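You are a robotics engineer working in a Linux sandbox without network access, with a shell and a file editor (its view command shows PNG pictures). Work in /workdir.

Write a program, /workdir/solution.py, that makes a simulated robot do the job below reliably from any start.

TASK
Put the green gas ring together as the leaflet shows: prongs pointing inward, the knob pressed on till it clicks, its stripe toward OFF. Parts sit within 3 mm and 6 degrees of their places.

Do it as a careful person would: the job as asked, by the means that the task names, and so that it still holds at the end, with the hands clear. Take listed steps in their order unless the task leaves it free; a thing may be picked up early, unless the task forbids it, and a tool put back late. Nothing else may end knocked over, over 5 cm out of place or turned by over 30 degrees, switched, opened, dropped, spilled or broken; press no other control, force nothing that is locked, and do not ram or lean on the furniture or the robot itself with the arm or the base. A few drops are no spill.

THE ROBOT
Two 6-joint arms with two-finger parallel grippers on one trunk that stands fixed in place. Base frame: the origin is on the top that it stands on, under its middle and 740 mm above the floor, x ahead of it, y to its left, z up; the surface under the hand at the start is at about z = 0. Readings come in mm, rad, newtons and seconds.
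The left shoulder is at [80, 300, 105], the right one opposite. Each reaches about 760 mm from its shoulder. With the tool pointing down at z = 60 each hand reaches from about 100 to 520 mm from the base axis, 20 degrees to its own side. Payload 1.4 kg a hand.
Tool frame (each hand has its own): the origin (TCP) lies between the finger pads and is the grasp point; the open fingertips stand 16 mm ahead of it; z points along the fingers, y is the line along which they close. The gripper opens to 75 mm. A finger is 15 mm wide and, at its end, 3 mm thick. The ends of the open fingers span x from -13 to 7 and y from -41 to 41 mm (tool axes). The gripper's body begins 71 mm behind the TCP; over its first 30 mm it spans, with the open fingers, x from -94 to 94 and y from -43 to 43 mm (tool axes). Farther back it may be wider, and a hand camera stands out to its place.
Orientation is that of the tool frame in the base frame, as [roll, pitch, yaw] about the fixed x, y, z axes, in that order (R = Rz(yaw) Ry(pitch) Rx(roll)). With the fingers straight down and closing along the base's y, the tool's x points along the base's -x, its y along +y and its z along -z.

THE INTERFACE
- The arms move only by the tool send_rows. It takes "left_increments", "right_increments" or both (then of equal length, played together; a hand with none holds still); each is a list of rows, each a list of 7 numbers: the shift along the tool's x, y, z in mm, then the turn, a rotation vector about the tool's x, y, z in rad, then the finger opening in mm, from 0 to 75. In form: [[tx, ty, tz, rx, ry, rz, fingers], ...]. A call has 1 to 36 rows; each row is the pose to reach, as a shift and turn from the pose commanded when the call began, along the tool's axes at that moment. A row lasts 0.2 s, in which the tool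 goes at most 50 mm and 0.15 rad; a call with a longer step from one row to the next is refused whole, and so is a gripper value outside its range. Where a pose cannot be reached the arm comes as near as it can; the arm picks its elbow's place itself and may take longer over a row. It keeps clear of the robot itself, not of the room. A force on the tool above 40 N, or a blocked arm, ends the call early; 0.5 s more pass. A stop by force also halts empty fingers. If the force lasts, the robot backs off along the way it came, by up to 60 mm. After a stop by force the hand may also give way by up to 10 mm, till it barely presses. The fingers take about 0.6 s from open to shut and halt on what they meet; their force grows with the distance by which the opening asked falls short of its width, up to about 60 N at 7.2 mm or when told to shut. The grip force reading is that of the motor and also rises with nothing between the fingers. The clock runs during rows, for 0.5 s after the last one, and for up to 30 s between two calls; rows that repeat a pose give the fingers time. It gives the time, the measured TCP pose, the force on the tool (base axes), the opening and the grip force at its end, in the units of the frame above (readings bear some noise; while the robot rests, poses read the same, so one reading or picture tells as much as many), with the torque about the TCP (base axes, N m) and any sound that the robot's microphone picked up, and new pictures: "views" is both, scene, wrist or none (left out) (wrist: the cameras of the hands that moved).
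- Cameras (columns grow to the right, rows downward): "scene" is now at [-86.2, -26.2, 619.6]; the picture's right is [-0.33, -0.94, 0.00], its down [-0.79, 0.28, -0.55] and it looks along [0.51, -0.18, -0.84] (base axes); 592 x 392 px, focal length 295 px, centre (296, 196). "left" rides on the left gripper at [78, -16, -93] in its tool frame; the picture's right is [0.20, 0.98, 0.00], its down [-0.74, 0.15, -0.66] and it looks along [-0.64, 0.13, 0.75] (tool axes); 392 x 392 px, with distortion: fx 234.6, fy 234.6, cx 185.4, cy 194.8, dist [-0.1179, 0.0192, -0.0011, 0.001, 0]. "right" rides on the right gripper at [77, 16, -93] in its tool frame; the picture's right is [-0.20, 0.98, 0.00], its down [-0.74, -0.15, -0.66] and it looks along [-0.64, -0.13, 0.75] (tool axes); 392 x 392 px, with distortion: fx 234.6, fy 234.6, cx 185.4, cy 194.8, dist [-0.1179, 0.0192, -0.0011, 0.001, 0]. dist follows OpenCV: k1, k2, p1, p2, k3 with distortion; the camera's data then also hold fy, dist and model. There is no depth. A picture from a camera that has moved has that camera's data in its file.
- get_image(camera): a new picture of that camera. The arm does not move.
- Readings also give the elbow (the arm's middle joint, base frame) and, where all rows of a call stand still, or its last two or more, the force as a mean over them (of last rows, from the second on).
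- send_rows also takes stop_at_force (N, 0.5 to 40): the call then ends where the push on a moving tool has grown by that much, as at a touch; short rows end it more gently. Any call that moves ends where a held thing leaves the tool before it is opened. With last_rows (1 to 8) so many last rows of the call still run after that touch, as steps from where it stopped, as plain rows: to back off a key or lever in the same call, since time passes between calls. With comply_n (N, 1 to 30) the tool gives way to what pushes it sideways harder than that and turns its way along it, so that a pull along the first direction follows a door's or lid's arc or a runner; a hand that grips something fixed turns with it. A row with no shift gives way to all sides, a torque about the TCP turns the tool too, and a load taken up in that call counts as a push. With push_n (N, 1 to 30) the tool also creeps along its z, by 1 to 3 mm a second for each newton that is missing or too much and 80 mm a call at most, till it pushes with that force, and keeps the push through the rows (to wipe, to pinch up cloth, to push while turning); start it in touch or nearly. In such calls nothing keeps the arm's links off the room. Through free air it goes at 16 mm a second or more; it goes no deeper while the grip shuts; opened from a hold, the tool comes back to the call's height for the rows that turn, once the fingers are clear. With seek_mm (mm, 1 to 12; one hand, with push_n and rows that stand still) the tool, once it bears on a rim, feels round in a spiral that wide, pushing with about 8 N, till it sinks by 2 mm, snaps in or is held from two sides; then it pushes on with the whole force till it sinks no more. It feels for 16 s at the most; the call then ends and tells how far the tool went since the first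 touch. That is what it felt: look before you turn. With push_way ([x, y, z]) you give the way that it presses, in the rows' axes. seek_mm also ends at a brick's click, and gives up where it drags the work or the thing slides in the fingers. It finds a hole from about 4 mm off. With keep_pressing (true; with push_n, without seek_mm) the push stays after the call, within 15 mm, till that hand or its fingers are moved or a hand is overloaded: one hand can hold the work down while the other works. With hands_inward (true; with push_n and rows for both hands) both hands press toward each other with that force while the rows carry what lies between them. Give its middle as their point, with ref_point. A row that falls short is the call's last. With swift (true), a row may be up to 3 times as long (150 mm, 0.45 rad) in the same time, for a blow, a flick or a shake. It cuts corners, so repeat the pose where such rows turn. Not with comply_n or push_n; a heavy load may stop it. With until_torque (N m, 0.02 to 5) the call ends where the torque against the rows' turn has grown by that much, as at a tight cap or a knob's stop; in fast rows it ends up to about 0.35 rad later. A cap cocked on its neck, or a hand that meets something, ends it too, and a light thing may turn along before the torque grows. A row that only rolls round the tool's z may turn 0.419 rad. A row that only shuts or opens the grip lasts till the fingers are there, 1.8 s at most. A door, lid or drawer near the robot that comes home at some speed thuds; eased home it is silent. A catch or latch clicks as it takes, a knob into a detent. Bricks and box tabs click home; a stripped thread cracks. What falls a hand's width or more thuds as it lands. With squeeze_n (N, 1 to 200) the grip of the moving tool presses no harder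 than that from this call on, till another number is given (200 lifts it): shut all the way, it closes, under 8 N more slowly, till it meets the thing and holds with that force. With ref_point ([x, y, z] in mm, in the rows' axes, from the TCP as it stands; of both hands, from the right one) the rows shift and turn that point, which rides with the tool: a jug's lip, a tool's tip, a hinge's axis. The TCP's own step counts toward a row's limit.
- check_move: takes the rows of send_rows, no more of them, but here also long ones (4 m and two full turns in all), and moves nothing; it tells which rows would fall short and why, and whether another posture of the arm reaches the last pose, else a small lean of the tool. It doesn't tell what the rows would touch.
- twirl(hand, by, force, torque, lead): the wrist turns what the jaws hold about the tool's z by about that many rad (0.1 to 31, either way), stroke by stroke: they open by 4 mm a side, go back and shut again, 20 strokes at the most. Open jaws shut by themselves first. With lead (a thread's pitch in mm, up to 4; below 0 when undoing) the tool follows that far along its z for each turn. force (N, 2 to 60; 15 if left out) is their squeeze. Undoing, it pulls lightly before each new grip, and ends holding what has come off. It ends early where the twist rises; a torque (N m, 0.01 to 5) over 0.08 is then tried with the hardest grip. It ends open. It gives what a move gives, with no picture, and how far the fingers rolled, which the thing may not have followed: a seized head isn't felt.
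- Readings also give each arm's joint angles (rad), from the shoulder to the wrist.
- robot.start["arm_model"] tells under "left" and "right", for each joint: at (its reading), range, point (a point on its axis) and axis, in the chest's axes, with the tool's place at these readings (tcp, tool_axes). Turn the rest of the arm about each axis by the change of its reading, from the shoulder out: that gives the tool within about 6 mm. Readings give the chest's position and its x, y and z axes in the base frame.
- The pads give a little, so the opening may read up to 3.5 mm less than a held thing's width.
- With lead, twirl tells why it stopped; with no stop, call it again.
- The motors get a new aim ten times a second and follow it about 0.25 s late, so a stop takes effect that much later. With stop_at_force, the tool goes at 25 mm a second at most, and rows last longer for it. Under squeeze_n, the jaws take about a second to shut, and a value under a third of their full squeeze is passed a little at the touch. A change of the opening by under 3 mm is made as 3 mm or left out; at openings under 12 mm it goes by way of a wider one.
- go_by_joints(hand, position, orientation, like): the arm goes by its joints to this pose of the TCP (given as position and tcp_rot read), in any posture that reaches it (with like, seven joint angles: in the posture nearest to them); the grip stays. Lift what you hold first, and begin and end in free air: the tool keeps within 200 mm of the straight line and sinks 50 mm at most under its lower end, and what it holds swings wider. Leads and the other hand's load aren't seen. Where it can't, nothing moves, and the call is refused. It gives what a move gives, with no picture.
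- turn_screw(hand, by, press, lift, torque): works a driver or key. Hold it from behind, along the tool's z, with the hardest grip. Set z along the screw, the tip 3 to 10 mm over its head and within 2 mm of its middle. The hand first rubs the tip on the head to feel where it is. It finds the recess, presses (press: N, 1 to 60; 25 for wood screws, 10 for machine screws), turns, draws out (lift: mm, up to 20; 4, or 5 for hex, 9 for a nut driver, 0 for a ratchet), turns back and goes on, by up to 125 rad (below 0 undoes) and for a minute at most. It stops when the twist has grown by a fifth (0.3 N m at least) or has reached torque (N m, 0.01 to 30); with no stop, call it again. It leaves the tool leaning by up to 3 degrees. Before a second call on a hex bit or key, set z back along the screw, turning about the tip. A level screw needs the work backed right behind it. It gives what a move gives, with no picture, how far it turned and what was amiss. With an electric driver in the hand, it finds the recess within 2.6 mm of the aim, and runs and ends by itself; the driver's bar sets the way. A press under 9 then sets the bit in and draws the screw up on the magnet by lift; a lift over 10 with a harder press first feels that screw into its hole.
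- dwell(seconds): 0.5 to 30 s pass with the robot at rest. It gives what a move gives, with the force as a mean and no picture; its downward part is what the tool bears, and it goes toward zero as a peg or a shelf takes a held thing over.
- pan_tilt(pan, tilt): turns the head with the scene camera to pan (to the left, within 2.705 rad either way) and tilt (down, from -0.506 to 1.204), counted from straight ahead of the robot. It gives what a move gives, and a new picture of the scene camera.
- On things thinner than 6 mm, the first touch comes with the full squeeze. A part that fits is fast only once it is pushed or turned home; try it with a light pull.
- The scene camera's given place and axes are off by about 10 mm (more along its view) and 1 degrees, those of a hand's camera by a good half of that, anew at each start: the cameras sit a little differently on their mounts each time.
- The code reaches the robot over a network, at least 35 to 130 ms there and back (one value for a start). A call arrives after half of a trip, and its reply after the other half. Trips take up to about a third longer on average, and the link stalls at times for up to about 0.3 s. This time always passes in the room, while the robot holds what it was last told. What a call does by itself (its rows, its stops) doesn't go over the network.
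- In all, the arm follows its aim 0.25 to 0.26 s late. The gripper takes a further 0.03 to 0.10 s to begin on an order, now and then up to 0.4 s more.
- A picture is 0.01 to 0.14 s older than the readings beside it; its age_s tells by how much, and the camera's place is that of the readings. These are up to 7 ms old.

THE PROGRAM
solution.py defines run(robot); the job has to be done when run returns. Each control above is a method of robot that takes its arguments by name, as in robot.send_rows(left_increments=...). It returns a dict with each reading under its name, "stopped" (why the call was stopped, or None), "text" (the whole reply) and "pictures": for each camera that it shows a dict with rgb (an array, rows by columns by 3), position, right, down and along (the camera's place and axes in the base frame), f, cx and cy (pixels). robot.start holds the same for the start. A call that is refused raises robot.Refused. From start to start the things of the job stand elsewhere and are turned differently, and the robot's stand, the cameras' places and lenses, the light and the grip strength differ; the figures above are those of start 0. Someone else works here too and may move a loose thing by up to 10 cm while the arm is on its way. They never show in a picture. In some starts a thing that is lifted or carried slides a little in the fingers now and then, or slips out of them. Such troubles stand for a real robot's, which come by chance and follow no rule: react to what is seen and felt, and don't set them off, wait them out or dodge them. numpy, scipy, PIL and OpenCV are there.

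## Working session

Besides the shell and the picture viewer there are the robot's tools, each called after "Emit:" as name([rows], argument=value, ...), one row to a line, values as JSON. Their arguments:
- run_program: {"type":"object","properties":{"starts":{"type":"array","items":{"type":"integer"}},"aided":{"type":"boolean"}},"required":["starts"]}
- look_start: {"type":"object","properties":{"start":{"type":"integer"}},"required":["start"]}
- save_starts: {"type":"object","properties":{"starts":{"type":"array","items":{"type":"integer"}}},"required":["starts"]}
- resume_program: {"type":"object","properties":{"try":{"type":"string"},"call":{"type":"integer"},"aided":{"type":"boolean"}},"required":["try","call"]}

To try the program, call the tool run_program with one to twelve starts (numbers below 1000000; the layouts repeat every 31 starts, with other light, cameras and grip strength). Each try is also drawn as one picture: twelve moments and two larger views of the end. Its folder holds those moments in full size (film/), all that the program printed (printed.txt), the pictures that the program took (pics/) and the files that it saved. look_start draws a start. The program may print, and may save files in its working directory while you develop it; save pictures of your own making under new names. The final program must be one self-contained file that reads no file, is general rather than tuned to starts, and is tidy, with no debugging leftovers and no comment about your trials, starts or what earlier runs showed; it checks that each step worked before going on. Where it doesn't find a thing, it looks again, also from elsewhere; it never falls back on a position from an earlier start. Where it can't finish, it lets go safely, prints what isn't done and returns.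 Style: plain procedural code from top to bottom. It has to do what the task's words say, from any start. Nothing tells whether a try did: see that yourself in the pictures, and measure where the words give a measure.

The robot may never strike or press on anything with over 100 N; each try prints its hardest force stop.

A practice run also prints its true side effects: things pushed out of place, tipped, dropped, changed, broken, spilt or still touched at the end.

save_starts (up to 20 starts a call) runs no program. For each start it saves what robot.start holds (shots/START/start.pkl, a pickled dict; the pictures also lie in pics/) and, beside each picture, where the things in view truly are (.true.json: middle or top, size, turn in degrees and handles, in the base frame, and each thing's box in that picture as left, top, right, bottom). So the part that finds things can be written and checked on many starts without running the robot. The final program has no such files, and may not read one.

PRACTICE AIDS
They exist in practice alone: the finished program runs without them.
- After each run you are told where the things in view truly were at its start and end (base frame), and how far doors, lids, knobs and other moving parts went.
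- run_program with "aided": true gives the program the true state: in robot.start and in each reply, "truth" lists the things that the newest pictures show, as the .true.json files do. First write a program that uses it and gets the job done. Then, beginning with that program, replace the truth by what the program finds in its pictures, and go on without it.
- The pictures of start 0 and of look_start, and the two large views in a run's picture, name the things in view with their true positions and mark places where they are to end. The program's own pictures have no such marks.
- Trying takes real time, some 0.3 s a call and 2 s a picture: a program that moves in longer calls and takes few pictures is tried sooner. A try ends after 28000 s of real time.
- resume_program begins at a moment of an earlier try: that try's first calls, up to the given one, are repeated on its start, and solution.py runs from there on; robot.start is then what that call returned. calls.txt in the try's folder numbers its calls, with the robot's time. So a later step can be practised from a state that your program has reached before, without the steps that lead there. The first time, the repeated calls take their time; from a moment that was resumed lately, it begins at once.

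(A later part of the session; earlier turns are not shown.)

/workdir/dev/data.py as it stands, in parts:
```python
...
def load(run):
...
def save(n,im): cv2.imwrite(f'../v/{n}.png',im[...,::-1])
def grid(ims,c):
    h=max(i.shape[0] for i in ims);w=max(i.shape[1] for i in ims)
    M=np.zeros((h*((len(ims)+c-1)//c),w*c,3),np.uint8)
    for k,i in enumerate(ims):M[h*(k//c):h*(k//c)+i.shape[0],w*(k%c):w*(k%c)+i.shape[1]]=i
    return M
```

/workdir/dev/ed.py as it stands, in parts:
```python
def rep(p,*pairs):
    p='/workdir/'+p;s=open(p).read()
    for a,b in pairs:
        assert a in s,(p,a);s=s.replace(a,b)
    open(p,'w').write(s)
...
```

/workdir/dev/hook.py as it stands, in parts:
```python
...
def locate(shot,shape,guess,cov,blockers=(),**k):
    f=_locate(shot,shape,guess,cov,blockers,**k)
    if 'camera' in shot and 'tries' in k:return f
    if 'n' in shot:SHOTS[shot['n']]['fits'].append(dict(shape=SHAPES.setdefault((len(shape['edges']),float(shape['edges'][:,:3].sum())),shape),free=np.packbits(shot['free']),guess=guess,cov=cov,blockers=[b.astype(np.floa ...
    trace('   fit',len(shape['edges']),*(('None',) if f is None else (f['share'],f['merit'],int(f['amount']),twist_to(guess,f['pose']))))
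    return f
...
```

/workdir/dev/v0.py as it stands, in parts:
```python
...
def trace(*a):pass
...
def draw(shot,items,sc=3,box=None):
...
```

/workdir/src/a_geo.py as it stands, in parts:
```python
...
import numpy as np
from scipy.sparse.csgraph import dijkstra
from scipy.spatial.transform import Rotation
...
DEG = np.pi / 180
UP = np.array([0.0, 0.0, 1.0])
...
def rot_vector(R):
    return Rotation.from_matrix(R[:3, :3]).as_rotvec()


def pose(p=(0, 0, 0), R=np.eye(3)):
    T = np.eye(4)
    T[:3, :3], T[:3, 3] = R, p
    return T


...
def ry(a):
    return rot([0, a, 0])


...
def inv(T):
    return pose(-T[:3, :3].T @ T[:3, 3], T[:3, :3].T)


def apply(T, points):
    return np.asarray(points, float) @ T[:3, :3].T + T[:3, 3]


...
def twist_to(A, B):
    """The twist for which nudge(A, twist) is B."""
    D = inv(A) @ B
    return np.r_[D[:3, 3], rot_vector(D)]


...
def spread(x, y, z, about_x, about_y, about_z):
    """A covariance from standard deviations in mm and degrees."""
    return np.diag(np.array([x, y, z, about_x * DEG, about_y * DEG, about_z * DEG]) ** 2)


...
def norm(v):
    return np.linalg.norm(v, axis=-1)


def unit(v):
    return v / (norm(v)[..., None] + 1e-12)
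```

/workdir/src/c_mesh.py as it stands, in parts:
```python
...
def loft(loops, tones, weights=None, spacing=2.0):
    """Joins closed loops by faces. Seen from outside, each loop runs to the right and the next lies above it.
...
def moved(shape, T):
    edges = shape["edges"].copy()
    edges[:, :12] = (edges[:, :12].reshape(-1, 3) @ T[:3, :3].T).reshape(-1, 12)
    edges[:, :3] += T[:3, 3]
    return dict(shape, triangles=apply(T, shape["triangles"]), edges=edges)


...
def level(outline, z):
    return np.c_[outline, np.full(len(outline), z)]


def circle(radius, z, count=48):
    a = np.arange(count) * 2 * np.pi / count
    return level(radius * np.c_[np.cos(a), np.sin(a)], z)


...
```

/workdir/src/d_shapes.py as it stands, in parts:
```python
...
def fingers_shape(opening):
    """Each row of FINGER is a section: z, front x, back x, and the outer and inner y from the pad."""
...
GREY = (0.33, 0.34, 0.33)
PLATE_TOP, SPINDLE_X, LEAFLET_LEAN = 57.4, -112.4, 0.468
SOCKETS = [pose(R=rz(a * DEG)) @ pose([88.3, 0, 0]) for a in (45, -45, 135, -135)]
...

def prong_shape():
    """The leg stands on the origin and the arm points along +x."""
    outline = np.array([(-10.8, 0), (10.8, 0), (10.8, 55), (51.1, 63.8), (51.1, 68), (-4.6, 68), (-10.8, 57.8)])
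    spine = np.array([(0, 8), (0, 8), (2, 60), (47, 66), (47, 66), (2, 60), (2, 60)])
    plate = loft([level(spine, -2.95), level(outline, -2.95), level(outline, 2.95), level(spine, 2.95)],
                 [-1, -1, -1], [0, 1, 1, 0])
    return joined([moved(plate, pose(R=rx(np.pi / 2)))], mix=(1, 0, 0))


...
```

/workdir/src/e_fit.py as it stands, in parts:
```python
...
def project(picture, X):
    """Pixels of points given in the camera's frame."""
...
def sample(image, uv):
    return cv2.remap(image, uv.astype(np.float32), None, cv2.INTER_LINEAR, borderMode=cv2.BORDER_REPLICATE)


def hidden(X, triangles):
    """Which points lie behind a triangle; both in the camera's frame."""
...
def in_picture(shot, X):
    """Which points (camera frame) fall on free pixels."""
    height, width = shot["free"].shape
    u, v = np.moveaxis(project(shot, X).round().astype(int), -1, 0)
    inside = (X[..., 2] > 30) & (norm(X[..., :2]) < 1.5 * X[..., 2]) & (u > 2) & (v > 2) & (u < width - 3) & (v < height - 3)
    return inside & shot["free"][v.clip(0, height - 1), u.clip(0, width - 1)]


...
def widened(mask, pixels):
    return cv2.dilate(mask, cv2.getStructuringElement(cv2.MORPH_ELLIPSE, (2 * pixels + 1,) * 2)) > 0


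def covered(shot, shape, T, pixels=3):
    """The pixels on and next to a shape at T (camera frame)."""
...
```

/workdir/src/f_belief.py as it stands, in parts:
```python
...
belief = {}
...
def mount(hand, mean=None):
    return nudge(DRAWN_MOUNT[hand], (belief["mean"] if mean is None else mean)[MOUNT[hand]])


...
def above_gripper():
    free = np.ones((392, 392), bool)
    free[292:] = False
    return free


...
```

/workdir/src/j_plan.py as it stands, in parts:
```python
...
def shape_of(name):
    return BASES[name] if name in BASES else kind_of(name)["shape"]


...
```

```bash
cd /workdir; grep -v "settle\|  fit" runs/021_start18/trace.txt | awk '$1>810' | sed 's/left joints allow a turn about the tool.s z of: \[[^]]*\] |//' | cut -c1-190;  grep -v "settle\|  fit" runs/022_start49/trace.txt | awk '($1>830 && $1<1032)|| $1>1320' | sed 's/left joints allow a turn about the tool.s z of: \[[^]]*\] |//' | cut -c1-190; cat dev/zv.py dev/sv.py
```

```text
814 #100 LEG knob left 7.49 8 10.60 goal
835 #103 grip knob [ 0.24  0.63  0.07 -0.21  0.59  0.43]
839 #104    held knob 0.41 0.52
839 #104 SLID knob [ 1.85  0.05 -3.27  0.61  1.62  1.78]
846 #105    held knob 0.57 0.58
846 #105 align knob [-1.1   0.37 55.64 -0.06  0.61  0.5 ]
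851 #106    held knob 0.51 0.52
851 #106 align knob [ 0.88 -0.62 25.14 -0.33  0.07 -0.19]
863 #107    held knob 0.50 0.52
863 #107 align knob [-0.18  0.21 12.94 -0.1  -0.08  0.11]
881 #107 press  the left tool went since the first touch: [0.6, 0.0, 0.0]
882 #108    held knob 0.52 0.52
882 #108 after knob [-0.87  0.    7.79  0.92  0.24  0.17]
884 #109    held knob 0.53 0.53
884 #109 align knob [-0.82  0.01 12.31  0.75  0.39  0.16]
888 #110    held knob 0.56 0.58
888 #110 align knob [-0.22  0.17 13.97  0.01 -0.25 -0.06]
906 #110 press  the left tool went since the first touch: [0.5, 0.0, 0.0]
906 #111    held knob 0.52 0.53
906 #111 after knob [-0.7   0.04  7.81  0.76 -0.09  0.97]
908 #112    held knob 0.52 0.52
908 #112 align knob [-0.17  0.36 12.3   0.77  0.03  0.92]
926 #112 press  the left tool went since the first touch: [0.0, 0.4, -0.1]
927 #113    held knob 0.51 0.52
927 #113 after knob [-1.57 -0.5   7.67  0.67 -0.27  1.1 ]
929 #114    held knob 0.52 0.52
929 #114 align knob [-1.   -0.12 12.71  0.35  0.21  1.07]
933 #115    held knob 0.52 0.52
933 #115 align knob [-0.41 -0.3  12.58 -0.22  0.23  0.24]
951 #115 press  the left tool went since the first touch: [0.5, -0.1, -0.1]
952 #116    held knob 0.53 0.55
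952 #116 after knob [-0.51 -0.1   7.63  0.94  0.21  1.17]
953 #116 SETBACK the knob does not go into its place
957 #117    held knob 0.54 0.56
957 #117 align knob [ 0.85  0.98 51.04  0.55  0.15 -0.03]
961 #118    held knob 0.53 0.53
961 #118 align knob [-0.57 -0.15 24.99 -0.2   0.37  0.11]
966 #119    held knob 0.51 0.53
966 #119 align knob [ 0.13 -0.24 12.29 -0.08  0.08 -0.08]
979 #119 press  the left tool went since the first touch: [1.3, 0.5, -6.6] | stopped in row 3 (left hand): it sank and bears again, or is held from two sides; the commanded pose is now the m
979 #119 STOP stopped in row 3 (left hand): it sank and bears again, or is held from two sides; the commanded pose is now the measured one  the left tool went since the first touch: [1.3, 0.
980 #120    held knob 0.51 0.51
980 #120 after knob [ 1.93  0.33  0.92  0.62 -2.03  0.69]
836 #115 LEG knob left 10.28 8 34.40 stove [-112.    0.]
862 #119 grip knob [ 0.45 -0.41  0.46  1.21  0.18  3.44]
867 #120    held knob 0.57 0.66
867 #120 SLID knob [ 0.12  3.04 -4.25 -7.05 -0.38  0.66]
875 #121    held knob 0.74 0.76
875 #121 align knob [-0.16 -2.53 55.54 -2.2  -0.   -1.34]
880 #122    held knob 0.77 0.78
880 #122 align knob [-0.85  0.44 25.47 -0.39  0.22  0.42]
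889 #123    held knob 0.73 0.74
889 #123 align knob [-0.31 -0.72 12.46 -0.14  0.05 -0.08]
893 #124    held knob 0.72 0.73
893 #124 align knob [-0.1   0.18 13.08 -0.16  0.08  0.14]
912 #124 press  the left tool went since the first touch: [0.1, 0.3, -0.1]
913 #124 clicked False
913 #125    held knob 0.72 0.73
913 #125 after knob [-0.39  0.25  4.9   0.67 -0.89 -0.81]
914 #126    held knob 0.74 0.73
914 #126 align knob [ 0.17  0.61 13.25  0.71 -0.99 -0.77]
919 #127    held knob 0.74 0.74
919 #127 align knob [-0.36  0.43 12.05 -0.1   0.21  0.02]
937 #127 press  the left tool went since the first touch: [0.4, 0.1, -0.3]
938 #127 clicked False
938 #128    held knob 0.72 0.72
938 #128 after knob [-0.91  0.05  4.77  1.74 -0.58  0.09]
940 #129    held knob 0.68 0.78
940 #129 SLID knob [ 0.17 -1.    2.93  9.43 -0.97  0.19]
940 #129 align knob [-0.35 -0.68 15.99 11.32 -1.56  0.35]
949 #130    held knob 0.61 0.73
949 #130 SLID knob [-0.19  0.56 -2.9  -8.41  1.26  0.37]
949 #130 align knob [-0.31 -0.8   9.7  -8.72  1.55  0.58]
954 #131    held knob 0.74 0.74
954 #131 align knob [-0.45  0.66 12.07 -0.35  0.   -0.31]
958 #132    held knob 0.75 0.75
958 #132 align knob [ 0.04  0.54 12.77 -0.12 -0.09  0.05]
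977 #132 press  the left tool went since the first touch: [0.1, -0.1, -0.3]
978 #132 clicked False
978 #133    held knob 0.72 0.72
978 #133 after knob [-0.31  0.42  5.04  2.04  0.52 -0.28]
979 #134    held knob 0.69 0.79
979 #134 SLID knob [ 0.1  -1.01  2.91  9.14 -1.13  0.01]
979 #134 align knob [ 0.42 -0.9  16.06 10.86 -0.85 -0.32]
988 #135    held knob 0.64 0.76
988 #135 SLID knob [-0.12  0.47 -2.79 -8.26  1.31  0.19]
988 #135 align knob [-0.54 -1.69  9.94 -8.69  0.95  0.23]
993 #136    held knob 0.76 0.76
993 #136 align knob [ 0.59  3.04 12.84 -0.08  0.28 -0.26]
1006 #137    held knob 0.75 0.75
1006 #137 align knob [ 0.   -0.82 12.68 -0.48  0.08 -0.28]
1010 #138    held knob 0.74 0.74
1010 #138 align knob [ 0.19 -0.05 13.62 -0.13 -0.27  0.02]
1028 #138 press  the left tool went since the first touch: [0.4, 0.0, -0.1]
1029 #138 clicked False
1029 #139    held knob 0.71 0.72
1029 #139 after knob [-1.19 -1.53  4.73  0.36  0.44 -0.06]
1031 #139 SETBACK the knob does not go into its place
1324 #172 LEG knob left 10.52 8 34.40 stove [-112.    0.]
1346 #176 grip knob [ 1.28 -0.5  -0.11  1.33 -0.04  4.89]
1350 #177    held knob 0.56 0.56
1358 #178    held knob 0.66 0.65
1358 #178 align knob [-0.66 -3.38 56.63 -0.65 -1.15 -0.66]
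1363 #179    held knob 0.62 0.62
1363 #179 align knob [-0.58  0.43 24.3   0.34 -0.08  0.28]
1368 #180    held knob 0.60 0.62
1368 #180 align knob [ 0.51 -0.37 12.95 -0.09 -0.04 -0.04]
1368 #180 SOUND send_rows  the left tool went since the first touch: [-0.7, 1.0, -8.2] | heard: snap | stopped in row 3 (left hand): it sank and bears again, or is held from two sides; the c
1372 #180 press  the left tool went since the first touch: [-0.7, 1.0, -8.2] | heard: snap | stopped in row 3 (left hand): it sank and bears again, or is held from two sides; the commanded p
1372 #180 STOP stopped in row 3 (left hand): it sank and bears again, or is held from two sides; the commanded pose is now the measured one  the left tool went since the first touch: [-0.7, 
1373 #180 clicked True
1373 #181    held knob 0.61 0.63
1373 #181 after knob [ 0.12  1.1   0.46 -0.14 -0.2   0.03]
1377 #182 placed knob 0.66 270 [ 0.28  0.07  0.95  2.6  -2.4   1.5 ] 135.39
1380 #183 placed dish 0.56 273 [-0.52  0.57  1.24 -0.2   0.06 -0.  ] 
1380 #183 placed head 0.45 53 [ 0.68  0.08 -0.06 -0.33  0.31 -0.  ] 
1380 #183 placed ring 0.71 35 [-0.48 -0.06  0.2  -0.22  0.27  0.  ] 
1380 #183 placed cap 0.55 179 [ 0.11  0.16 -0.52  0.36  0.15 -0.  ] 
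1380 #183 placed prong 0 0.28 175 [-1.54  2.31  0.42 -2.51  0.58  0.32] 
1380 #183 placed prong 1 0.83 115 [ 0.25  0.26 -0.82 -0.49 -1.01 -0.74] 
1380 #183 placed prong 2 0.73 92 [-0.4   0.57  0.04  0.19 -0.05  0.41] 
1380 #183 placed prong 3 0.75 164 [ 0.16 -0.13  0.26 -0.27 -0.11  0.24] 
1380 #183 placed knob 0.73 187 [-0.42  1.   -0.96  0.25 -0.37  2.28] 98.37
1386 #184 placed dish 0.64 279 [-0.22  0.8   0.63 -0.37  0.03  0.  ] 
1386 #184 placed head 0.55 54 [ 0.21  0.21 -0.19  0.47  0.05 -0.  ] 
1386 #184 placed ring 0.62 33 [-0.25  0.04 -0.04  0.01 -0.17 -0.  ] 
1386 #184 placed cap 0.48 186 [ 0.14 -0.27 -0.91  0.23  0.03 -0.  ] 
1386 #184 placed prong 0 0.55 161 [ 0.16 -0.47 -0.79 -0.05 -0.1  -0.07] 
1386 #184 placed prong 1 0.64 128 [ 0.14  0.44 -0.2   0.46 -0.01  0.71] 
1386 #184 placed prong 2 0.75 57 [ -0.26  -1.14  -0.     0.95  -0.07 -11.82] 
1386 #184 placed prong 3 0.78 125 [-0.02 -0.32 -0.34  0.33 -0.15  0.53] 
1386 #184 placed knob 0.70 207 [ 0.27  0.04 -0.44 -0.62 -1.66  0.86] 177.33
from v0 import *
import sys
# zoomed view: python3 zv.py u0 v0 u1 v1 sc RUN:id ...
u0,v0_,u1,v1,sc=map(int,sys.argv[1:6]);ims=[];C={}
for a in sys.argv[6:]:
    r,i=a.split(':');r=glob.glob(f'/workdir/runs/{r}')[0]
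    if r not in C:C[r]=pickle.load(open(r+'/log.pkl','rb'))['shots']
    x=C[r][int(i)];s=dict(x['shot']);s['rgb']=(255*(s['rgb']/255)**.55).astype(np.uint8)
    b=(u0,v0_,u1,v1) if s['hand']=='left' else (371-u1,v0_,371-u0,v1)
    for F in ([],x['fits'][:1]+x['fits'][1:][-1:]):
        im=draw(s,[(f['shape'],f['fit']['pose'] if f['fit'] else f['guess'],f['blockers'],f.get('free')) for f in F],sc,b)
        cv2.putText(im,a[-9:],(5,20),0,.6,(255,255,0),2);ims.append(im)
save('a',grid(ims,min(len(ims),1600//((u1-u0)*sc))))
from v0 import *
import sys
L=pickle.load(open(f'/workdir/runs/{sys.argv[1]}/log.pkl','rb'))['shots']
ids=[int(a) for a in sys.argv[2:] if a.lstrip('-').isdigit()];raw='raw' in sys.argv
sc=2 if len(ids)<=6 else 1.5 if len(ids)<=9 else 1
ims=[]
for i in ids:
    x=L[i];s=dict(x['shot']);s['rgb']=(255*(s['rgb']/255)**.75).astype(np.uint8)
    im=draw(s,[] if raw else [(f['shape'],f['fit']['pose'] if f['fit'] else f['guess'],f['blockers'],f.get('free')) for f in x['fits']],sc,(20,0,372,290) if 'hand' in s else None)
    cv2.putText(im,str(i),(5,20),0,.7,(255,255,0),2);ims.append(im)
save('a',grid(ims,{1:1,2:2,4:2}.get(len(ids),3 if len(ids)<=9 else 5)))
```

```bash
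cd /workdir; cp -r src dev/src_bak4; cat dev/ed.py
cat > src/k_a_prong.py <<'E'
# ---------------------------------------------------------------------------
# How a prong sits in the fingers. The camera sees it edge on, where only its corners show how far it has slid
# ---------------------------------------------------------------------------

PAD = np.array([1.0, 52.0])
SLID, STRAYED, PITCHED = np.meshgrid(np.arange(-3, 22.1, 0.5), np.arange(-4, 4.1, 0.5), np.arange(-6, 6.1, 0.5) * DEG, indexing="ij")
SLIDES = SLID[:, 0, 0]
CORNER_X, CORNER_Z = np.meshgrid(np.arange(-10, 10.1, 0.5), np.arange(-28, 9.1, 0.5), indexing="ij")


def bell(*deviations):
    return np.exp(-0.5 * sum(d * d for d in deviations))


def corner_map(shot, T, slid, k, rim):
    """The log odds that corner k of the prong at T (camera frame) is shifted by CORNER_X and CORNER_Z; None if it is hidden.

    A corner shows as a step in brightness across the prong's thickness, with even iron on its inner side.
    """
    corner, lowered = PRONG_OUTLINE[k], T @ pose(-slid * UP)
    eye = inv(lowered)[[0, 2], 3]
    ends = [PRONG_OUTLINE[(k + s) % 7] for s in (-1, 1)
            if unit(eye - corner) @ (s * unit(PRONG_OUTLINE[(k + s) % 7] - corner)[::-1] * [1, -1]) > 0.08]
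    across = np.linspace(-2, 2, 5)
    across = across[~hidden(apply(lowered, [(corner[0], y, corner[1]) for y in across]), apply(lowered, shape_of("prong")["triangles"]))]
    if not ends or len(across) < 2:
        return None
    x, z = corner[0] + CORNER_X, corner[1] + CORNER_Z
    if corner[1] == 0:
        x, z = x - 0.6 * np.sign(corner[0]), np.maximum(z, rim)
    X = apply(T, np.stack(np.broadcast_arrays(x[..., None], across, z[..., None]), -1)).reshape(-1, 3)
    seen = np.float32(~hidden(X, shot["fingers"]) & in_picture(shot, X)).reshape(-1, len(across))
    uv, ways = project(shot, X), [np.diff(project(shot, apply(lowered, [(p[0], 0, p[1]) for p in (corner, end)])), axis=0) for end in ends]

    def profile(way, pixels):
        colours = sample(shot["smooth"], uv[:, None] + unit(way) * pixels[:, None]).reshape(*seen.shape, len(pixels), 3)
        return (colours * seen[..., None, None]).sum(1) / np.maximum(seen.sum(1), 1)[:, None, None]

    inside = np.array([profile(way, np.linspace(1.6, np.clip(norm(way[0]) - 1.2, 1.7, 7), 5)) for way in ways])
    tone = np.log((inside.mean((0, 2)) + 4) / (shot["iron"] + 4))
    over = profile(max(ways, key=norm), np.arange(-2.25, 2.3, 0.75))
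    steps = ((over[:, 2:] - over[:, :-2]) ** 2).sum(2)
    merit = (bell(np.maximum(tone.mean(1) - 0.3, 0) / 0.15, (tone[:, 2] - tone[:, 0]) / 0.15)
             * steps[:, 2] / (steps[:, 2] + 4 * inside.var(2).sum(2).mean(0) + 100) * steps[:, 2] / (steps.max(1) + 1e-6))
    merit = gaussian_filter(maximum_filter(merit.reshape(x.shape), (1, 2)), 0.7)
    return np.minimum(seen.sum(1) / 3, 1).reshape(x.shape) * np.log((0.1 + merit) / 0.3)


def slide_evidence(shot, T, slid, rim):
    """The log odds that a picture gives to each way of sitting in the fingers."""
    fingers = moved(fingers_shape(shot["opening"]), inv(mount(shot["hand"])))
    smooth = cv2.GaussianBlur(shot["rgb"].astype(np.float32), (0, 0), 0.5)
    on_fingers = above_gripper() & ~widened(np.uint8(~covered(shot, fingers, np.eye(4), 0)), 3)
    shot = dict(shot, free=above_gripper(), fingers=fingers["triangles"], smooth=smooth, iron=np.median(smooth[on_fingers], axis=0))
    total = np.zeros(SLID.shape)
    for k, (x, z) in enumerate(PRONG_OUTLINE - PAD):
        if (odds := corner_map(shot, T, slid, k, rim)) is not None:
            cells = [2 * (STRAYED + z * PITCHED - CORNER_X.min()), 2 * (-SLID - x * PITCHED - CORNER_Z.min())]
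            total += 2 * map_coordinates(odds, cells, order=1, mode="nearest")
    return total


def begin_prong(held):
    held.update(gripped=held["pose"], slid=0.0, chances=bell(SLIDES + 0.5), evidence=None, looks=0, presses=0)


def square_up(shot, held, mm, degrees):
    """Fits the prong's faces, which tell how it lies across the pads."""
    guess = inv(mount(shot["hand"])) @ held["pose"]
    fit = locate(shot, held["shape"], guess, spread(0.01, mm, 0.01, degrees, 0.01, 1.5 * degrees), tries=2)
    if fit and fit["share"] > 0.35:
        change = held["pose"] @ inv(guess) @ fit["pose"] @ inv(held["pose"])
        held.update(pose=change @ held["pose"], gripped=change @ held["gripped"])


def follow_prong(shot, held, seat, pressed):
    """Updates where the prong sits in the fingers, over a seat (camera frame) on which it may just have been pressed."""
    square_up(shot, held, *((1.0, 1.0) if held["looks"] == 0 else (0.4, 0.4)))
    T = inv(mount(shot["hand"])) @ held["gripped"]
    height = (inv(seat) @ T)[2, 3]
    evidence = slide_evidence(shot, T, held["slid"], SOCKET_DEPTH - height)
    held["looks"] += 1
    held["presses"] += pressed
    loosened = np.maximum(SLID, 0) + 3 * min(held["presses"], 3)
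    usual = bell(STRAYED / (0.5 + 0.05 * loosened), PITCHED / (0.5 + 0.07 * loosened) / DEG)
    usual /= usual.sum((1, 2), keepdims=True)
    before = gaussian_filter(held["chances"] / held["chances"].sum(), 0.6)
    further = np.cumsum(before) / np.cumsum(before).sum()
    chances = (before + (0.2 if held["looks"] < 3 else 0.04) * further) * (usual * np.exp(evidence)).sum((1, 2))
    if pressed:
        foot = height - SLIDES
        chances *= 0.01 + bell((foot + 0.5) / 1.8) + bell((foot - SOCKET_DEPTH + 1) / 1.8) + 0.2 * ((foot > 0) & (foot < SOCKET_DEPTH))
    near = bell((SLIDES - SLIDES[gaussian_filter(chances, 2).argmax()]) / 2.5) * chances
    slid = near @ SLIDES / near.sum()
    if held["evidence"] is not None and abs(slid - held["slid"]) < 2 and not pressed:
        evidence = (evidence + held["evidence"]) / 2
    weights = bell((SLID - slid) / 0.7) * usual * np.exp(evidence)
    strayed, pitched = (np.average(values, weights=weights) for values in (STRAYED, PITCHED))
    shift = pose([PAD[0] + strayed, 0, PAD[1] - slid], ry(pitched)) @ pose([-PAD[0], 0, -PAD[1]])
    held.update(pose=held["gripped"] @ shift, slid=slid, chances=chances, evidence=evidence,
                sure=chances[np.abs(SLIDES - slid) < 3].sum() > 0.9 * chances.sum())
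    trace("   prong", slid, shift[0, 3], pitched / DEG, held["sure"], height - slid)


E
python3 - <<'E'
import sys;sys.path.insert(0,'dev')
from ed import *
rep('src/d_shapes.py','''def prong_shape():
    """The leg stands on the origin and the arm points along +x."""
    outline = np.array([(-10.8, 0), (10.8, 0), (10.8, 55), (51.1, 63.8), (51.1, 68), (-4.6, 68), (-10.8, 57.8)])
    spine = np.array([(0, 8), (0, 8), (2, 60), (47, 66), (47, 66), (2, 60), (2, 60)])
    plate = loft([level(spine, -2.95), level(outline, -2.95), level(outline, 2.95), level(spine, 2.95)],
''','''PRONG_OUTLINE = np.array([(-10.8, 0), (10.8, 0), (10.8, 55), (51.1, 63.8), (51.1, 68), (-4.6, 68), (-10.8, 57.8)])


def prong_shape():
    """The leg stands on the origin and the arm points along +x."""
    spine = np.array([(0, 8), (0, 8), (2, 60), (47, 66), (47, 66), (2, 60), (2, 60)])
    plate = loft([level(spine, -2.95), level(PRONG_OUTLINE, -2.95), level(PRONG_OUTLINE, 2.95), level(spine, 2.95)],
''')
rep('src/d_shapes.py','PLATE_TOP, SPINDLE_X, LEAFLET_LEAN = 57.4, -112.4, 0.468','PLATE_TOP, SOCKET_DEPTH, SPINDLE_X, LEAFLET_LEAN = 57.4, 14.1, -112.4, 0.468')
rep('src/a_geo.py','from scipy.sparse.csgraph','from scipy.ndimage import gaussian_filter, map_coordinates, maximum_filter\nfrom scipy.sparse.csgraph')
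E
cat > dev/h5.py <<'E'
from v0 import *
import sys
G=pickle.load(open('held.pkl','rb'))
def run_grasp(g):
    belief.update(g['belief']);held=dict(name='prong 1',shape=shape_of('prong'),pose=g['pose']);begin_prong(held);out=[]
    for n,x in enumerate(g['shots'][:8]):
        s=x['shot']
        if not x['base']:break
        stove=len(x['base'][0]['edges'])>1500 and np.ptp(x['base'][0]['triangles'][...,0])>200
        seat=x['base'][1]@pose([0,0,56.5 if stove else 10])
        h=(inv(seat)@inv(mount(s['hand']))@held['gripped'])[2,3]
        pressed=n>2 and prev-h>2.5 and h<16
        prev=h
        follow_prong(s,held,seat,pressed)
        d=inv(held['gripped'])@held['pose']
        out.append('%5.1f%5.1f%5.1f%s%s'%(held['slid'],d[0,3],rot_vector(d)[1]/DEG,' ' if held['sure'] else '?','P%2.0f'%(h-held['slid']) if pressed else ''))
    return out
for k in range(int(sys.argv[1]),len(G),2):
    g=G[k];T=inv(g['pose'])
    print('%2d %s %s%3d'%(k,g['run'],'arm' if T[0,0]>0 else 'bck',round(-np.arcsin(T[2,0])/DEG)),'|'.join(run_grasp(g)),flush=True)
E
cd dev; export OMP_NUM_THREADS=1 OPENBLAS_NUM_THREADS=1; time (python3 h5.py 0 > o0.txt & python3 h5.py 1 > o1.txt; wait); sort -n o0.txt o1.txt
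```

```text
def rep(p,*pairs):
    p='/workdir/'+p;s=open(p).read()
    for a,b in pairs:
        assert a in s,(p,a);s=s.replace(a,b)
    open(p,'w').write(s)
def cut(p,a,b,new):
    p='/workdir/'+p;s=open(p).read();i=s.index(a);j=s.index(b,i) if b else len(s)
    open(p,'w').write(s[:i]+new+s[j:])Traceback (most recent call last):
  File "<stdin>", line 3, in <module>
  File "/workdir/dev/ed.py", line 3, in rep
    for a,b in pairs:
        ^^^
ValueError: too many values to unpack (expected 2)
Traceback (most recent call last):
  File "/workdir/dev/h5.py", line 20, in <module>
    print('%2d %s %s%3d'%(k,g['run'],'arm' if T[0,0]>0 else 'bck',round(-np.arcsin(T[2,0])/DEG)),'|'.join(run_grasp(g)),flush=True)
                                                                                                          ~~~~~~~~~^^^
  File "/workdir/dev/h5.py", line 14, in run_grasp
    follow_prong(s,held,seat,pressed)
    ~~~~~~~~~~~~^^^^^^^^^^^^^^^^^^^^^
  File "/workdir/src/k_a_prong.py", line 81, in follow_prong
    evidence = slide_evidence(shot, T, held["slid"], SOCKET_DEPTH - height)
                                                     ^^^^^^^^^^^^
NameError: name 'SOCKET_DEPTH' is not defined
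Traceback (most recent call last):
  File "/workdir/dev/h5.py", line 20, in <module>
    print('%2d %s %s%3d'%(k,g['run'],'arm' if T[0,0]>0 else 'bck',round(-np.arcsin(T[2,0])/DEG)),'|'.join(run_grasp(g)),flush=True)
                                                                                                          ~~~~~~~~~^^^
  File "/workdir/dev/h5.py", line 14, in run_grasp
    follow_prong(s,held,seat,pressed)
    ~~~~~~~~~~~~^^^^^^^^^^^^^^^^^^^^^
  File "/workdir/src/k_a_prong.py", line 81, in follow_prong
    evidence = slide_evidence(shot, T, held["slid"], SOCKET_DEPTH - height)
                                                     ^^^^^^^^^^^^
NameError: name 'SOCKET_DEPTH' is not defined

real	0m1.563s
user	0m1.874s
sys	0m0.635s
```

```bash
cd /workdir; python3 - <<'E'
import sys;sys.path.insert(0,'dev')
from ed import *
rep('src/d_shapes.py',('''def prong_shape():
    """The leg stands on the origin and the arm points along +x."""
    outline = np.array([(-10.8, 0), (10.8, 0), (10.8, 55), (51.1, 63.8), (51.1, 68), (-4.6, 68), (-10.8, 57.8)])
    spine = np.array([(0, 8), (0, 8), (2, 60), (47, 66), (47, 66), (2, 60), (2, 60)])
    plate = loft([level(spine, -2.95), level(outline, -2.95), level(outline, 2.95), level(spine, 2.95)],
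''','''PRONG_OUTLINE = np.array([(-10.8, 0), (10.8, 0), (10.8, 55), (51.1, 63.8), (51.1, 68), (-4.6, 68), (-10.8, 57.8)])


def prong_shape():
    """The leg stands on the origin and the arm points along +x."""
    spine = np.array([(0, 8), (0, 8), (2, 60), (47, 66), (47, 66), (2, 60), (2, 60)])
    plate = loft([level(spine, -2.95), level(PRONG_OUTLINE, -2.95), level(PRONG_OUTLINE, 2.95), level(spine, 2.95)],
'''),('PLATE_TOP, SPINDLE_X, LEAFLET_LEAN = 57.4, -112.4, 0.468','PLATE_TOP, SOCKET_DEPTH, SPINDLE_X, LEAFLET_LEAN = 57.4, 14.1, -112.4, 0.468'))
rep('src/a_geo.py',('from scipy.sparse.csgraph','from scipy.ndimage import gaussian_filter, map_coordinates, maximum_filter\nfrom scipy.sparse.csgraph'))
E
cd dev; export OMP_NUM_THREADS=1 OPENBLAS_NUM_THREADS=1; time (python3 h5.py 0 > o0.txt & python3 h5.py 1 > o1.txt; wait); sort -n o0.txt o1.txt
```

```text
 0 021_17 bck 23  -0.8 -0.0  0.0 | -0.7 -0.1  0.0 | -0.8 -0.1 -0.0 | -0.7 -0.1  0.0 | -0.7 -0.1  0.0 | -0.7 -0.1  0.0 P 0
 1 021_17 bck 34  -0.5  0.1 -0.0 | -0.5 -0.0  0.0 | -0.6 -0.0  0.0 | -0.6 -0.0  0.0 | -0.6 -1.1  0.6 P 1
 2 021_18 bck  9  -1.1  0.0  0.2 | -1.2 -0.1  0.2 | -1.2 -0.1  0.2 | -1.3 -0.2  0.3 | -1.4 -1.1  0.8 P 1
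 3 021_18 bck  9  -0.7 -0.0  0.2 | -0.7 -0.1  0.2 | -0.7 -0.1  0.2 | -0.7 -0.1  0.2 | -0.9 -0.9  0.6 P 2
 4 021_26 bck 17  -0.7 -0.2  0.2 | -0.7 -0.2  0.2 | -0.8 -0.3  0.2 | -0.7 -0.3  0.2 | -0.7 -0.0  0.1 P 1
 5 021_26 bck 16  -0.4 -0.1  0.1 | -0.5 -0.1  0.1 | -0.4 -0.1  0.1 | -0.4 -0.1  0.1 | -0.5 -0.3  0.4 P 1
 6 021_3 bck 24  -0.4  0.1 -0.0 | -0.2 -0.1  0.1 | -0.3  0.1 -0.0 | -0.3  0.1 -0.0 | -0.3  0.1 -0.0 | -0.5  0.1  0.0 P 0
 7 022_32 bck -9  -1.4  0.1  0.1 | -1.8  0.0  0.1 | -2.0 -0.0  0.1 | -2.1 -0.1  0.1 | -2.1 -0.7  0.5 P 2
 8 022_32 arm 29  -0.8 -0.7  0.4 | -0.8 -0.7  0.4 | -0.7 -0.4  0.3 | -0.8 -0.5  0.4 | -0.8 -0.6  0.4 | -0.8 -0.6  0.4 | -0.7 -1.1  0.5 P 2
 9 022_32 bck -9  -1.3  0.0  0.2 | -1.5 -0.0  0.1 | -1.7 -0.1  0.1 | -1.8 -0.2  0.1 | -1.8 -0.1  0.0 | -1.8 -0.1 -0.0 | -2.1 -0.4 -0.0 P 8
10 022_32 bck -9   0.2 -0.3  0.1?|  6.0  0.5 -0.3 |  5.9  0.4 -0.3 |  5.7  0.0 -0.1 |  5.6 -0.2  0.0 |  5.5 -0.2  0.1 |  5.4 -0.4  0.1 |  5.3 -0.4  0.2 
11 022_34 bck 17  -1.0 -0.1 -0.0 |  4.1 -0.1  0.2?|  4.2 -0.1  0.1 |  4.2 -0.5  0.4 |  4.1 -1.0  0.8 P 1
12 022_34 arm 16  14.0 -0.5  0.3 | 14.0 -0.3  0.2 | 13.9 -0.1  0.1 | 13.9  0.0  0.2 | 13.9 -0.2  0.3 | 13.9 -0.2  0.4 | 13.9 -0.1  0.2 | 13.9 -0.0  0.0 
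13 022_47 bck  8  -1.8  0.2  0.1 | -2.2  0.2  0.0 | -2.1  0.2  0.1 | -2.2  0.1  0.1 | -2.3 -0.5  0.4 P 1
14 022_47 arm  8   5.5  0.1  0.1?|  8.1  0.3  0.6?|  8.4  0.1  0.6 |  8.6  0.0  0.5 |  8.7  0.0  0.5 |  8.8 -0.0  0.5 |  8.8 -0.0  0.5 |  8.8 -0.0  0.6 
15 022_48 bck 23  -1.1 -0.1  0.1 | -1.0 -0.1  0.1 | -1.0 -0.1  0.1 | -1.0 -0.2  0.1 | -0.9 -0.2  0.1 | -1.0  0.2 -0.0 P-0
16 022_48 arm 16  -0.6  0.4 -0.2 | -0.9  0.3 -0.2 | -0.9  0.3 -0.1 | -0.9  0.3 -0.1 | -0.9 -0.1  0.6 P-0
17 022_48 arm-19  -1.5  0.1 -0.2 | -1.6 -0.0 -0.2 | -1.7 -0.2 -0.1 | -1.8 -0.3 -0.1 | -1.8 -0.3 -0.1 | -1.8 -0.2 -0.2 P-1
18 022_48 arm  8  -0.8  0.0  0.1 | -0.9  0.0  0.1 | -1.0  0.1  0.1 | -1.0  0.1  0.1 | -1.2  0.5 -0.1 P-1
19 022_48 bck 46  18.5  0.1  0.3 | 18.6 -0.2  0.5 | 18.6 -0.2  0.6 | 18.6 -0.1  0.4 | 18.5 -0.8  0.8 | 18.5 -1.4  1.2 | 18.4 -1.7  1.3 | 18.4 -2.1  1.6 
20 022_49 bck  9  -2.2  0.3 -0.1 | -2.5  0.2 -0.1 | -2.6  0.2 -0.0 | -2.7  0.1  0.0 | -2.7  0.1  0.0 | -2.8 -0.7  0.5 P 1
21 022_49 arm  0  -0.8 -0.2  0.1 | -0.9 -0.2  0.2 | -1.0 -0.1  0.2 | -0.9 -0.1  0.2 | -1.1  1.0 -0.5 P-0
22 022_49 bck  9  -1.6  0.1 -0.0 | -1.8  0.1 -0.0 | -1.9  0.0  0.0 | -1.9 -0.0  0.0 | -2.0 -0.9  0.6 P 1
23 022_49 arm  8  -0.4 -0.2  0.3 | -0.4 -0.2  0.4 | -0.5 -0.2  0.4 | -0.5 -0.2  0.4 | -0.5  0.8 -0.1 P 1
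24 022_49 bck  9  -1.4  0.2 -0.1 | -1.6  0.2 -0.1 | -1.7  0.1 -0.1 | -1.7  0.1 -0.1 | -1.8 -1.0  0.6 P 1
25 022_49 bck  8  -1.1  0.0  0.0 | -1.2 -0.2  0.2 | -1.3 -0.1  0.1 | -1.3 -0.1  0.1 | -1.4 -0.7  0.4 P 2
26 022_57 bck 16  -0.7 -0.0  0.0 | -0.7  0.0  0.0 | -0.7 -0.0  0.1 | -0.7  0.0  0.1 | -0.7 -0.9  0.6 P 1
27 022_57 arm 16  -0.5  0.0  0.2 | -0.5  0.1  0.1 | -0.5  0.1  0.1 | -0.5  0.1  0.1 | -0.5  0.1  0.1 | -0.5 -0.4  0.4 P-1
28 022_57 bck 16  -0.3 -0.3  0.2 | -0.4 -0.3  0.2 | -0.4 -0.3  0.1 | -0.5 -0.3  0.2 | -0.6 -0.3  0.2 | -0.6  0.2 -0.0 P 0
29 022_57 arm  8  -1.3  0.2 -0.1 | -1.5  0.3 -0.1 | -1.6  0.3 -0.1 | -1.7  0.4 -0.1 | -1.8 -0.1  0.3 P-1
30 022_57 bck 15  -0.0  0.0 -0.0 | -0.1 -0.0  0.0 | -0.1 -0.1  0.1 | -0.1 -0.1  0.1 | -0.1 -0.8  0.5 P 0
31 022_57 bck 23  -1.1  0.1 -0.0 | -1.2  0.0 -0.0 | -1.2 -0.0  0.0 | -1.1 -0.1  0.1 | -1.3 -1.0  0.6 P 1
32 024_32 bck 24 
33 024_34 bck 24 
34 024_34 bck 24 
35 024_34 bck 23 
36 024_34 bck 24 
37 024_48 bck 29 
38 024_48 arm-27 
39 024_48 arm-27 
real	0m13.272s
user	0m22.421s
sys	0m2.189s
```

```bash
cd /workdir/dev; export OMP_NUM_THREADS=1 OPENBLAS_NUM_THREADS=1; cat > h6.py <<'E'
from v0 import *
G=pickle.load(open('held.pkl','rb'))
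ims=[]
for k in range(32,40):
    g=G[k];belief.update(g['belief']);held=dict(name='prong 1',shape=shape_of('prong'),pose=g['pose']);begin_prong(held);out=[]
    for n,x in enumerate(g['shots'][:8]):
        s=x['shot'];M=inv(mount(s['hand']))
        follow_prong(s,held,M@held['gripped']@pose([0,0,-60]),False)
        d=inv(held['gripped'])@held['pose']
        tr=apply(inv(x['tool']@held['gripped']),x['truth']['centre'])-[20.15,0,34] if x['truth'] else ''
        out.append('%5.1f%5.1f%5.1f%s %s'%(held['slid'],d[0,3],rot_vector(d)[1]/DEG,' ' if held['sure'] else '?',np.round(tr,0)))
        if k in(34,38):
            s2=dict(s,rgb=(255*(s['rgb']/255)**.55).astype(np.uint8))
            ims.append(draw(s2,[(held['shape'],M@held['pose'])],4,(130,130,260,292)))
    print(k,'|'.join(out))
save('a',grid(ims,3))
E
python3 h6.py; ls /workdir/v
```

```text
32  -0.9 -0.0 -0.0  [  6. -12.  -1.]| -1.1 -0.1 -0.0  [  6. -11.  -0.]| -1.1 -0.1  0.0  [  6. -12.   0.]
33  -1.0 -0.0  0.1  [ 7. -1.  2.]| -1.4  0.1  0.0  [ 7. -1.  2.]| -1.7  0.1  0.0  [ 7. -0.  2.]
34   1.0 -0.0 -0.1  [  9.  -1. -16.]|  1.4  0.1 -0.0  [  9.  -0. -16.]|  1.6  0.2  0.0? [  9.  -1. -16.]
35  -0.9 -0.1  0.0  [ 6. -0.  1.]| -0.7  0.0 -0.1  [6. 1. 0.]| -0.8 -0.0 -0.0  [6. 0. 1.]
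36  -0.7  0.0  0.1  [ 6. -0.  1.]| -0.8 -0.0  0.1  [6. 0. 1.]| -0.7  0.0  0.1  [ 6. -0.  1.]
37  -0.6  0.0  0.0  [ 5.  1. -0.]| -0.5  0.0  0.1  [5. 0. 0.]| -0.4  0.1  0.0  [4. 1. 0.]
38  -0.8 -0.0 -0.0  [ 5.  1. -0.]|  1.9  0.1  0.1  [ 2.  1. -4.]|  2.7  0.1  0.1  [ 2.  0. -4.]
39  -0.2  0.4 -0.4  [ 5.  0. -0.]| -0.2  0.3 -0.2  [ 4. -1. -0.]| -0.1  0.3 -0.3  [ 4. -1. -1.]
a.png
m0.png
m1.png
m2.png
p_dish.png
p_flame.png
p_head.png
```

View /workdir/v/a.png

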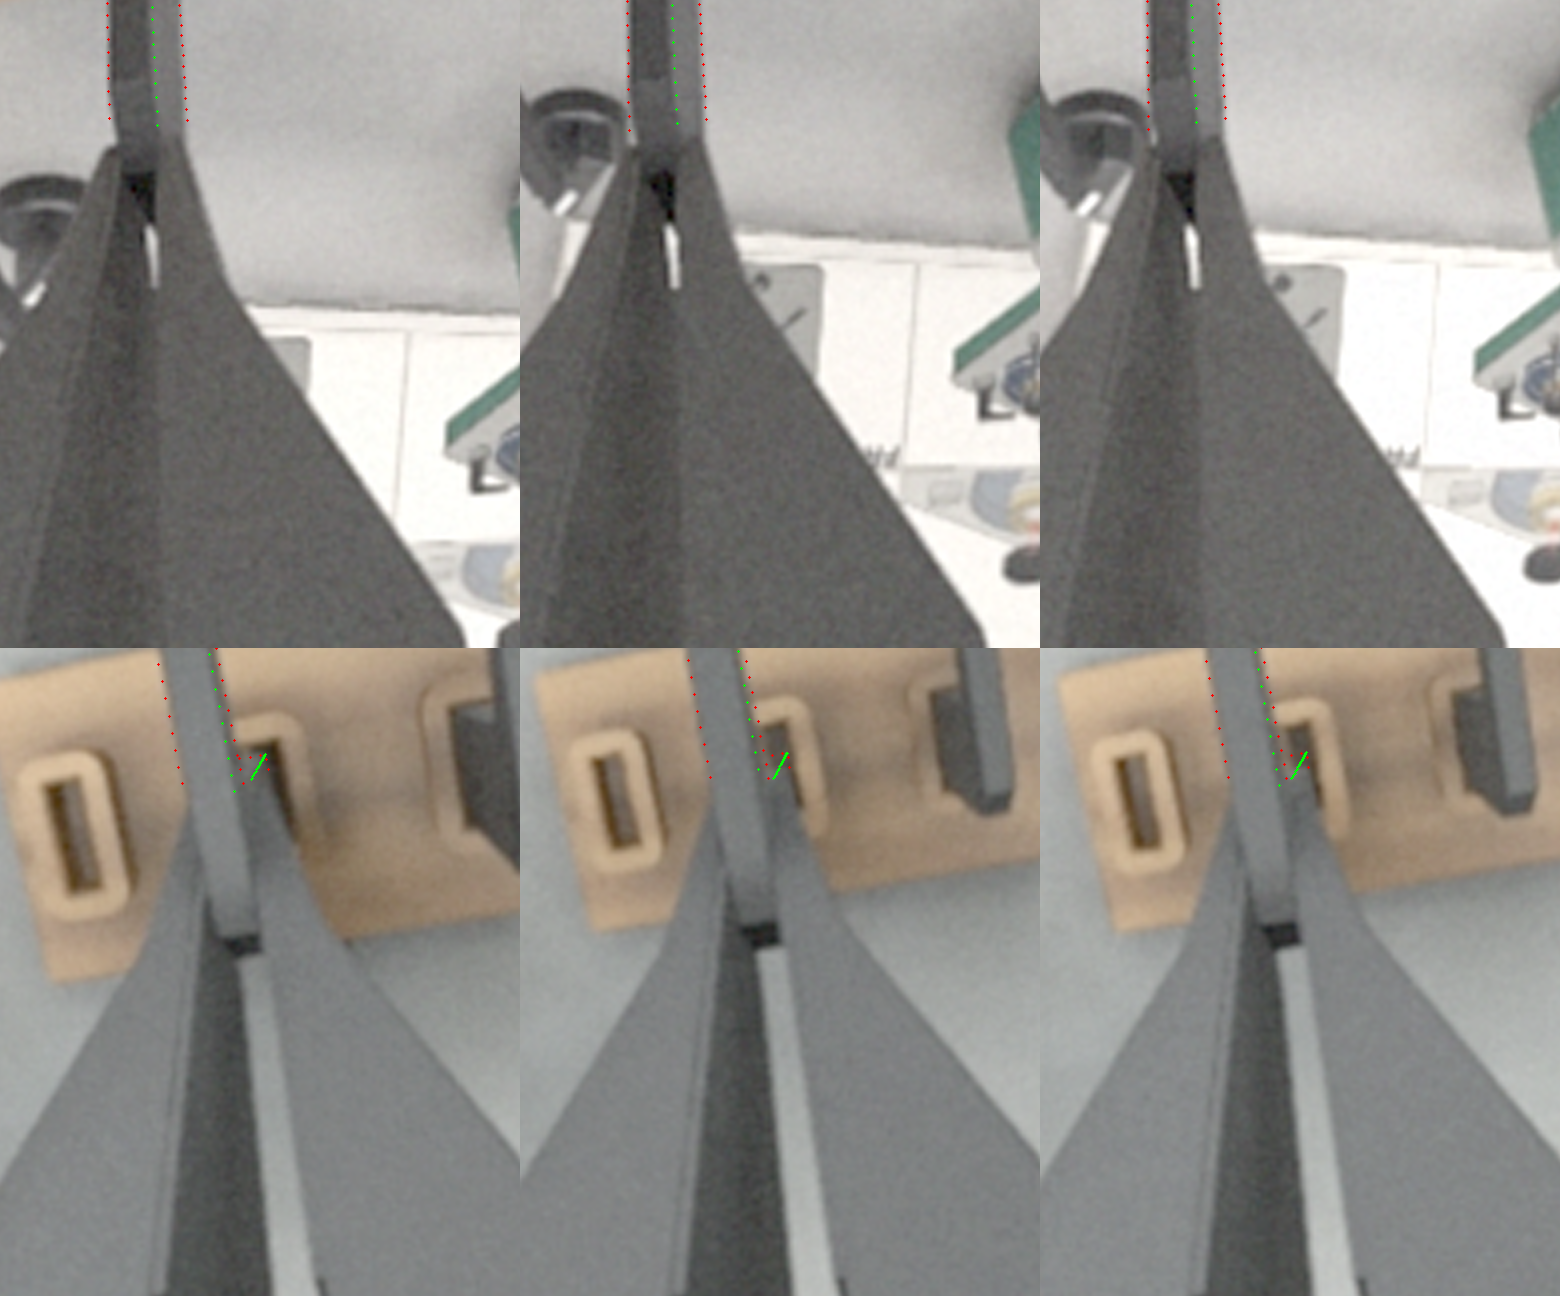

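```bash
cd /workdir/dev; export OMP_NUM_THREADS=1 OPENBLAS_NUM_THREADS=1; cat > h7.py <<'E'
from v0 import *
import sys
G=pickle.load(open('held.pkl','rb'))
ims=[]
_cm=corner_map
def corner_map(shot,T,slid,k,rim):
    m=_cm(shot,T,slid,k,rim)
    if m is not None:
        print('  c',k,' '.join('%4.1f'%v for v in m[18:23].max(0)[::-1][12:-12:3]))
    return m
for k,S in ((34,17),(33,0)):
    g=G[k];belief.update(g['belief']);held=dict(name='prong 1',shape=shape_of('prong'),pose=g['pose']);begin_prong(held);out=[]
    print('  S  ',' '.join('%4.1f'%-v for v in CORNER_Z[0][::-1][12:-12:3]))
    for n,x in enumerate(g['shots'][:2]):
        s=x['shot'];M=inv(mount(s['hand']))
        follow_prong(s,held,M@held['gripped']@pose([0,0,-60]),False);print(held['slid'],twist_to(g['pose'],held['gripped'])/[1,1,1,DEG,DEG,DEG])
    s2=dict(s,rgb=(255*(s['rgb']/255)**.55).astype(np.uint8))
    im=draw(s2,[],4,(110,40,230,260))
    for i,c in enumerate(PRONG_OUTLINE):
        for y in(-3,3):
            u,v=project(s,apply(M@held['gripped'],[c[0],y,c[1]-S]));cv2.circle(im,(int((u+.5-110)*4),int((v+.5-40)*4)),2,(255,0,0),-1)
        cv2.putText(im,str(i),(int((u+.5-110)*4)+20,int((v+.5-40)*4)),0,.5,(255,0,0))
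    ims.append(im)
save('a',grid(ims,2))
E
python3 h7.py
```

```text
  S   -3.0 -1.5 -0.0  1.5  3.0  4.5  6.0  7.5  9.0 10.5 12.0 13.5 15.0 16.5 18.0 19.5 21.0
1.0493342014073013 [ 0.02  1.36  0.02  0.68  0.   -0.68]
1.4431165825493861 [ 0.02  1.37  0.02  0.8   0.   -0.88]
  S   -3.0 -1.5 -0.0  1.5  3.0  4.5  6.0  7.5  9.0 10.5 12.0 13.5 15.0 16.5 18.0 19.5 21.0
-0.9808675863664482 [-0.   -0.2   0.   -0.1   0.   -0.48]
-1.4307189052061733 [-0.   -0.19  0.   -0.12  0.   -0.57]
```

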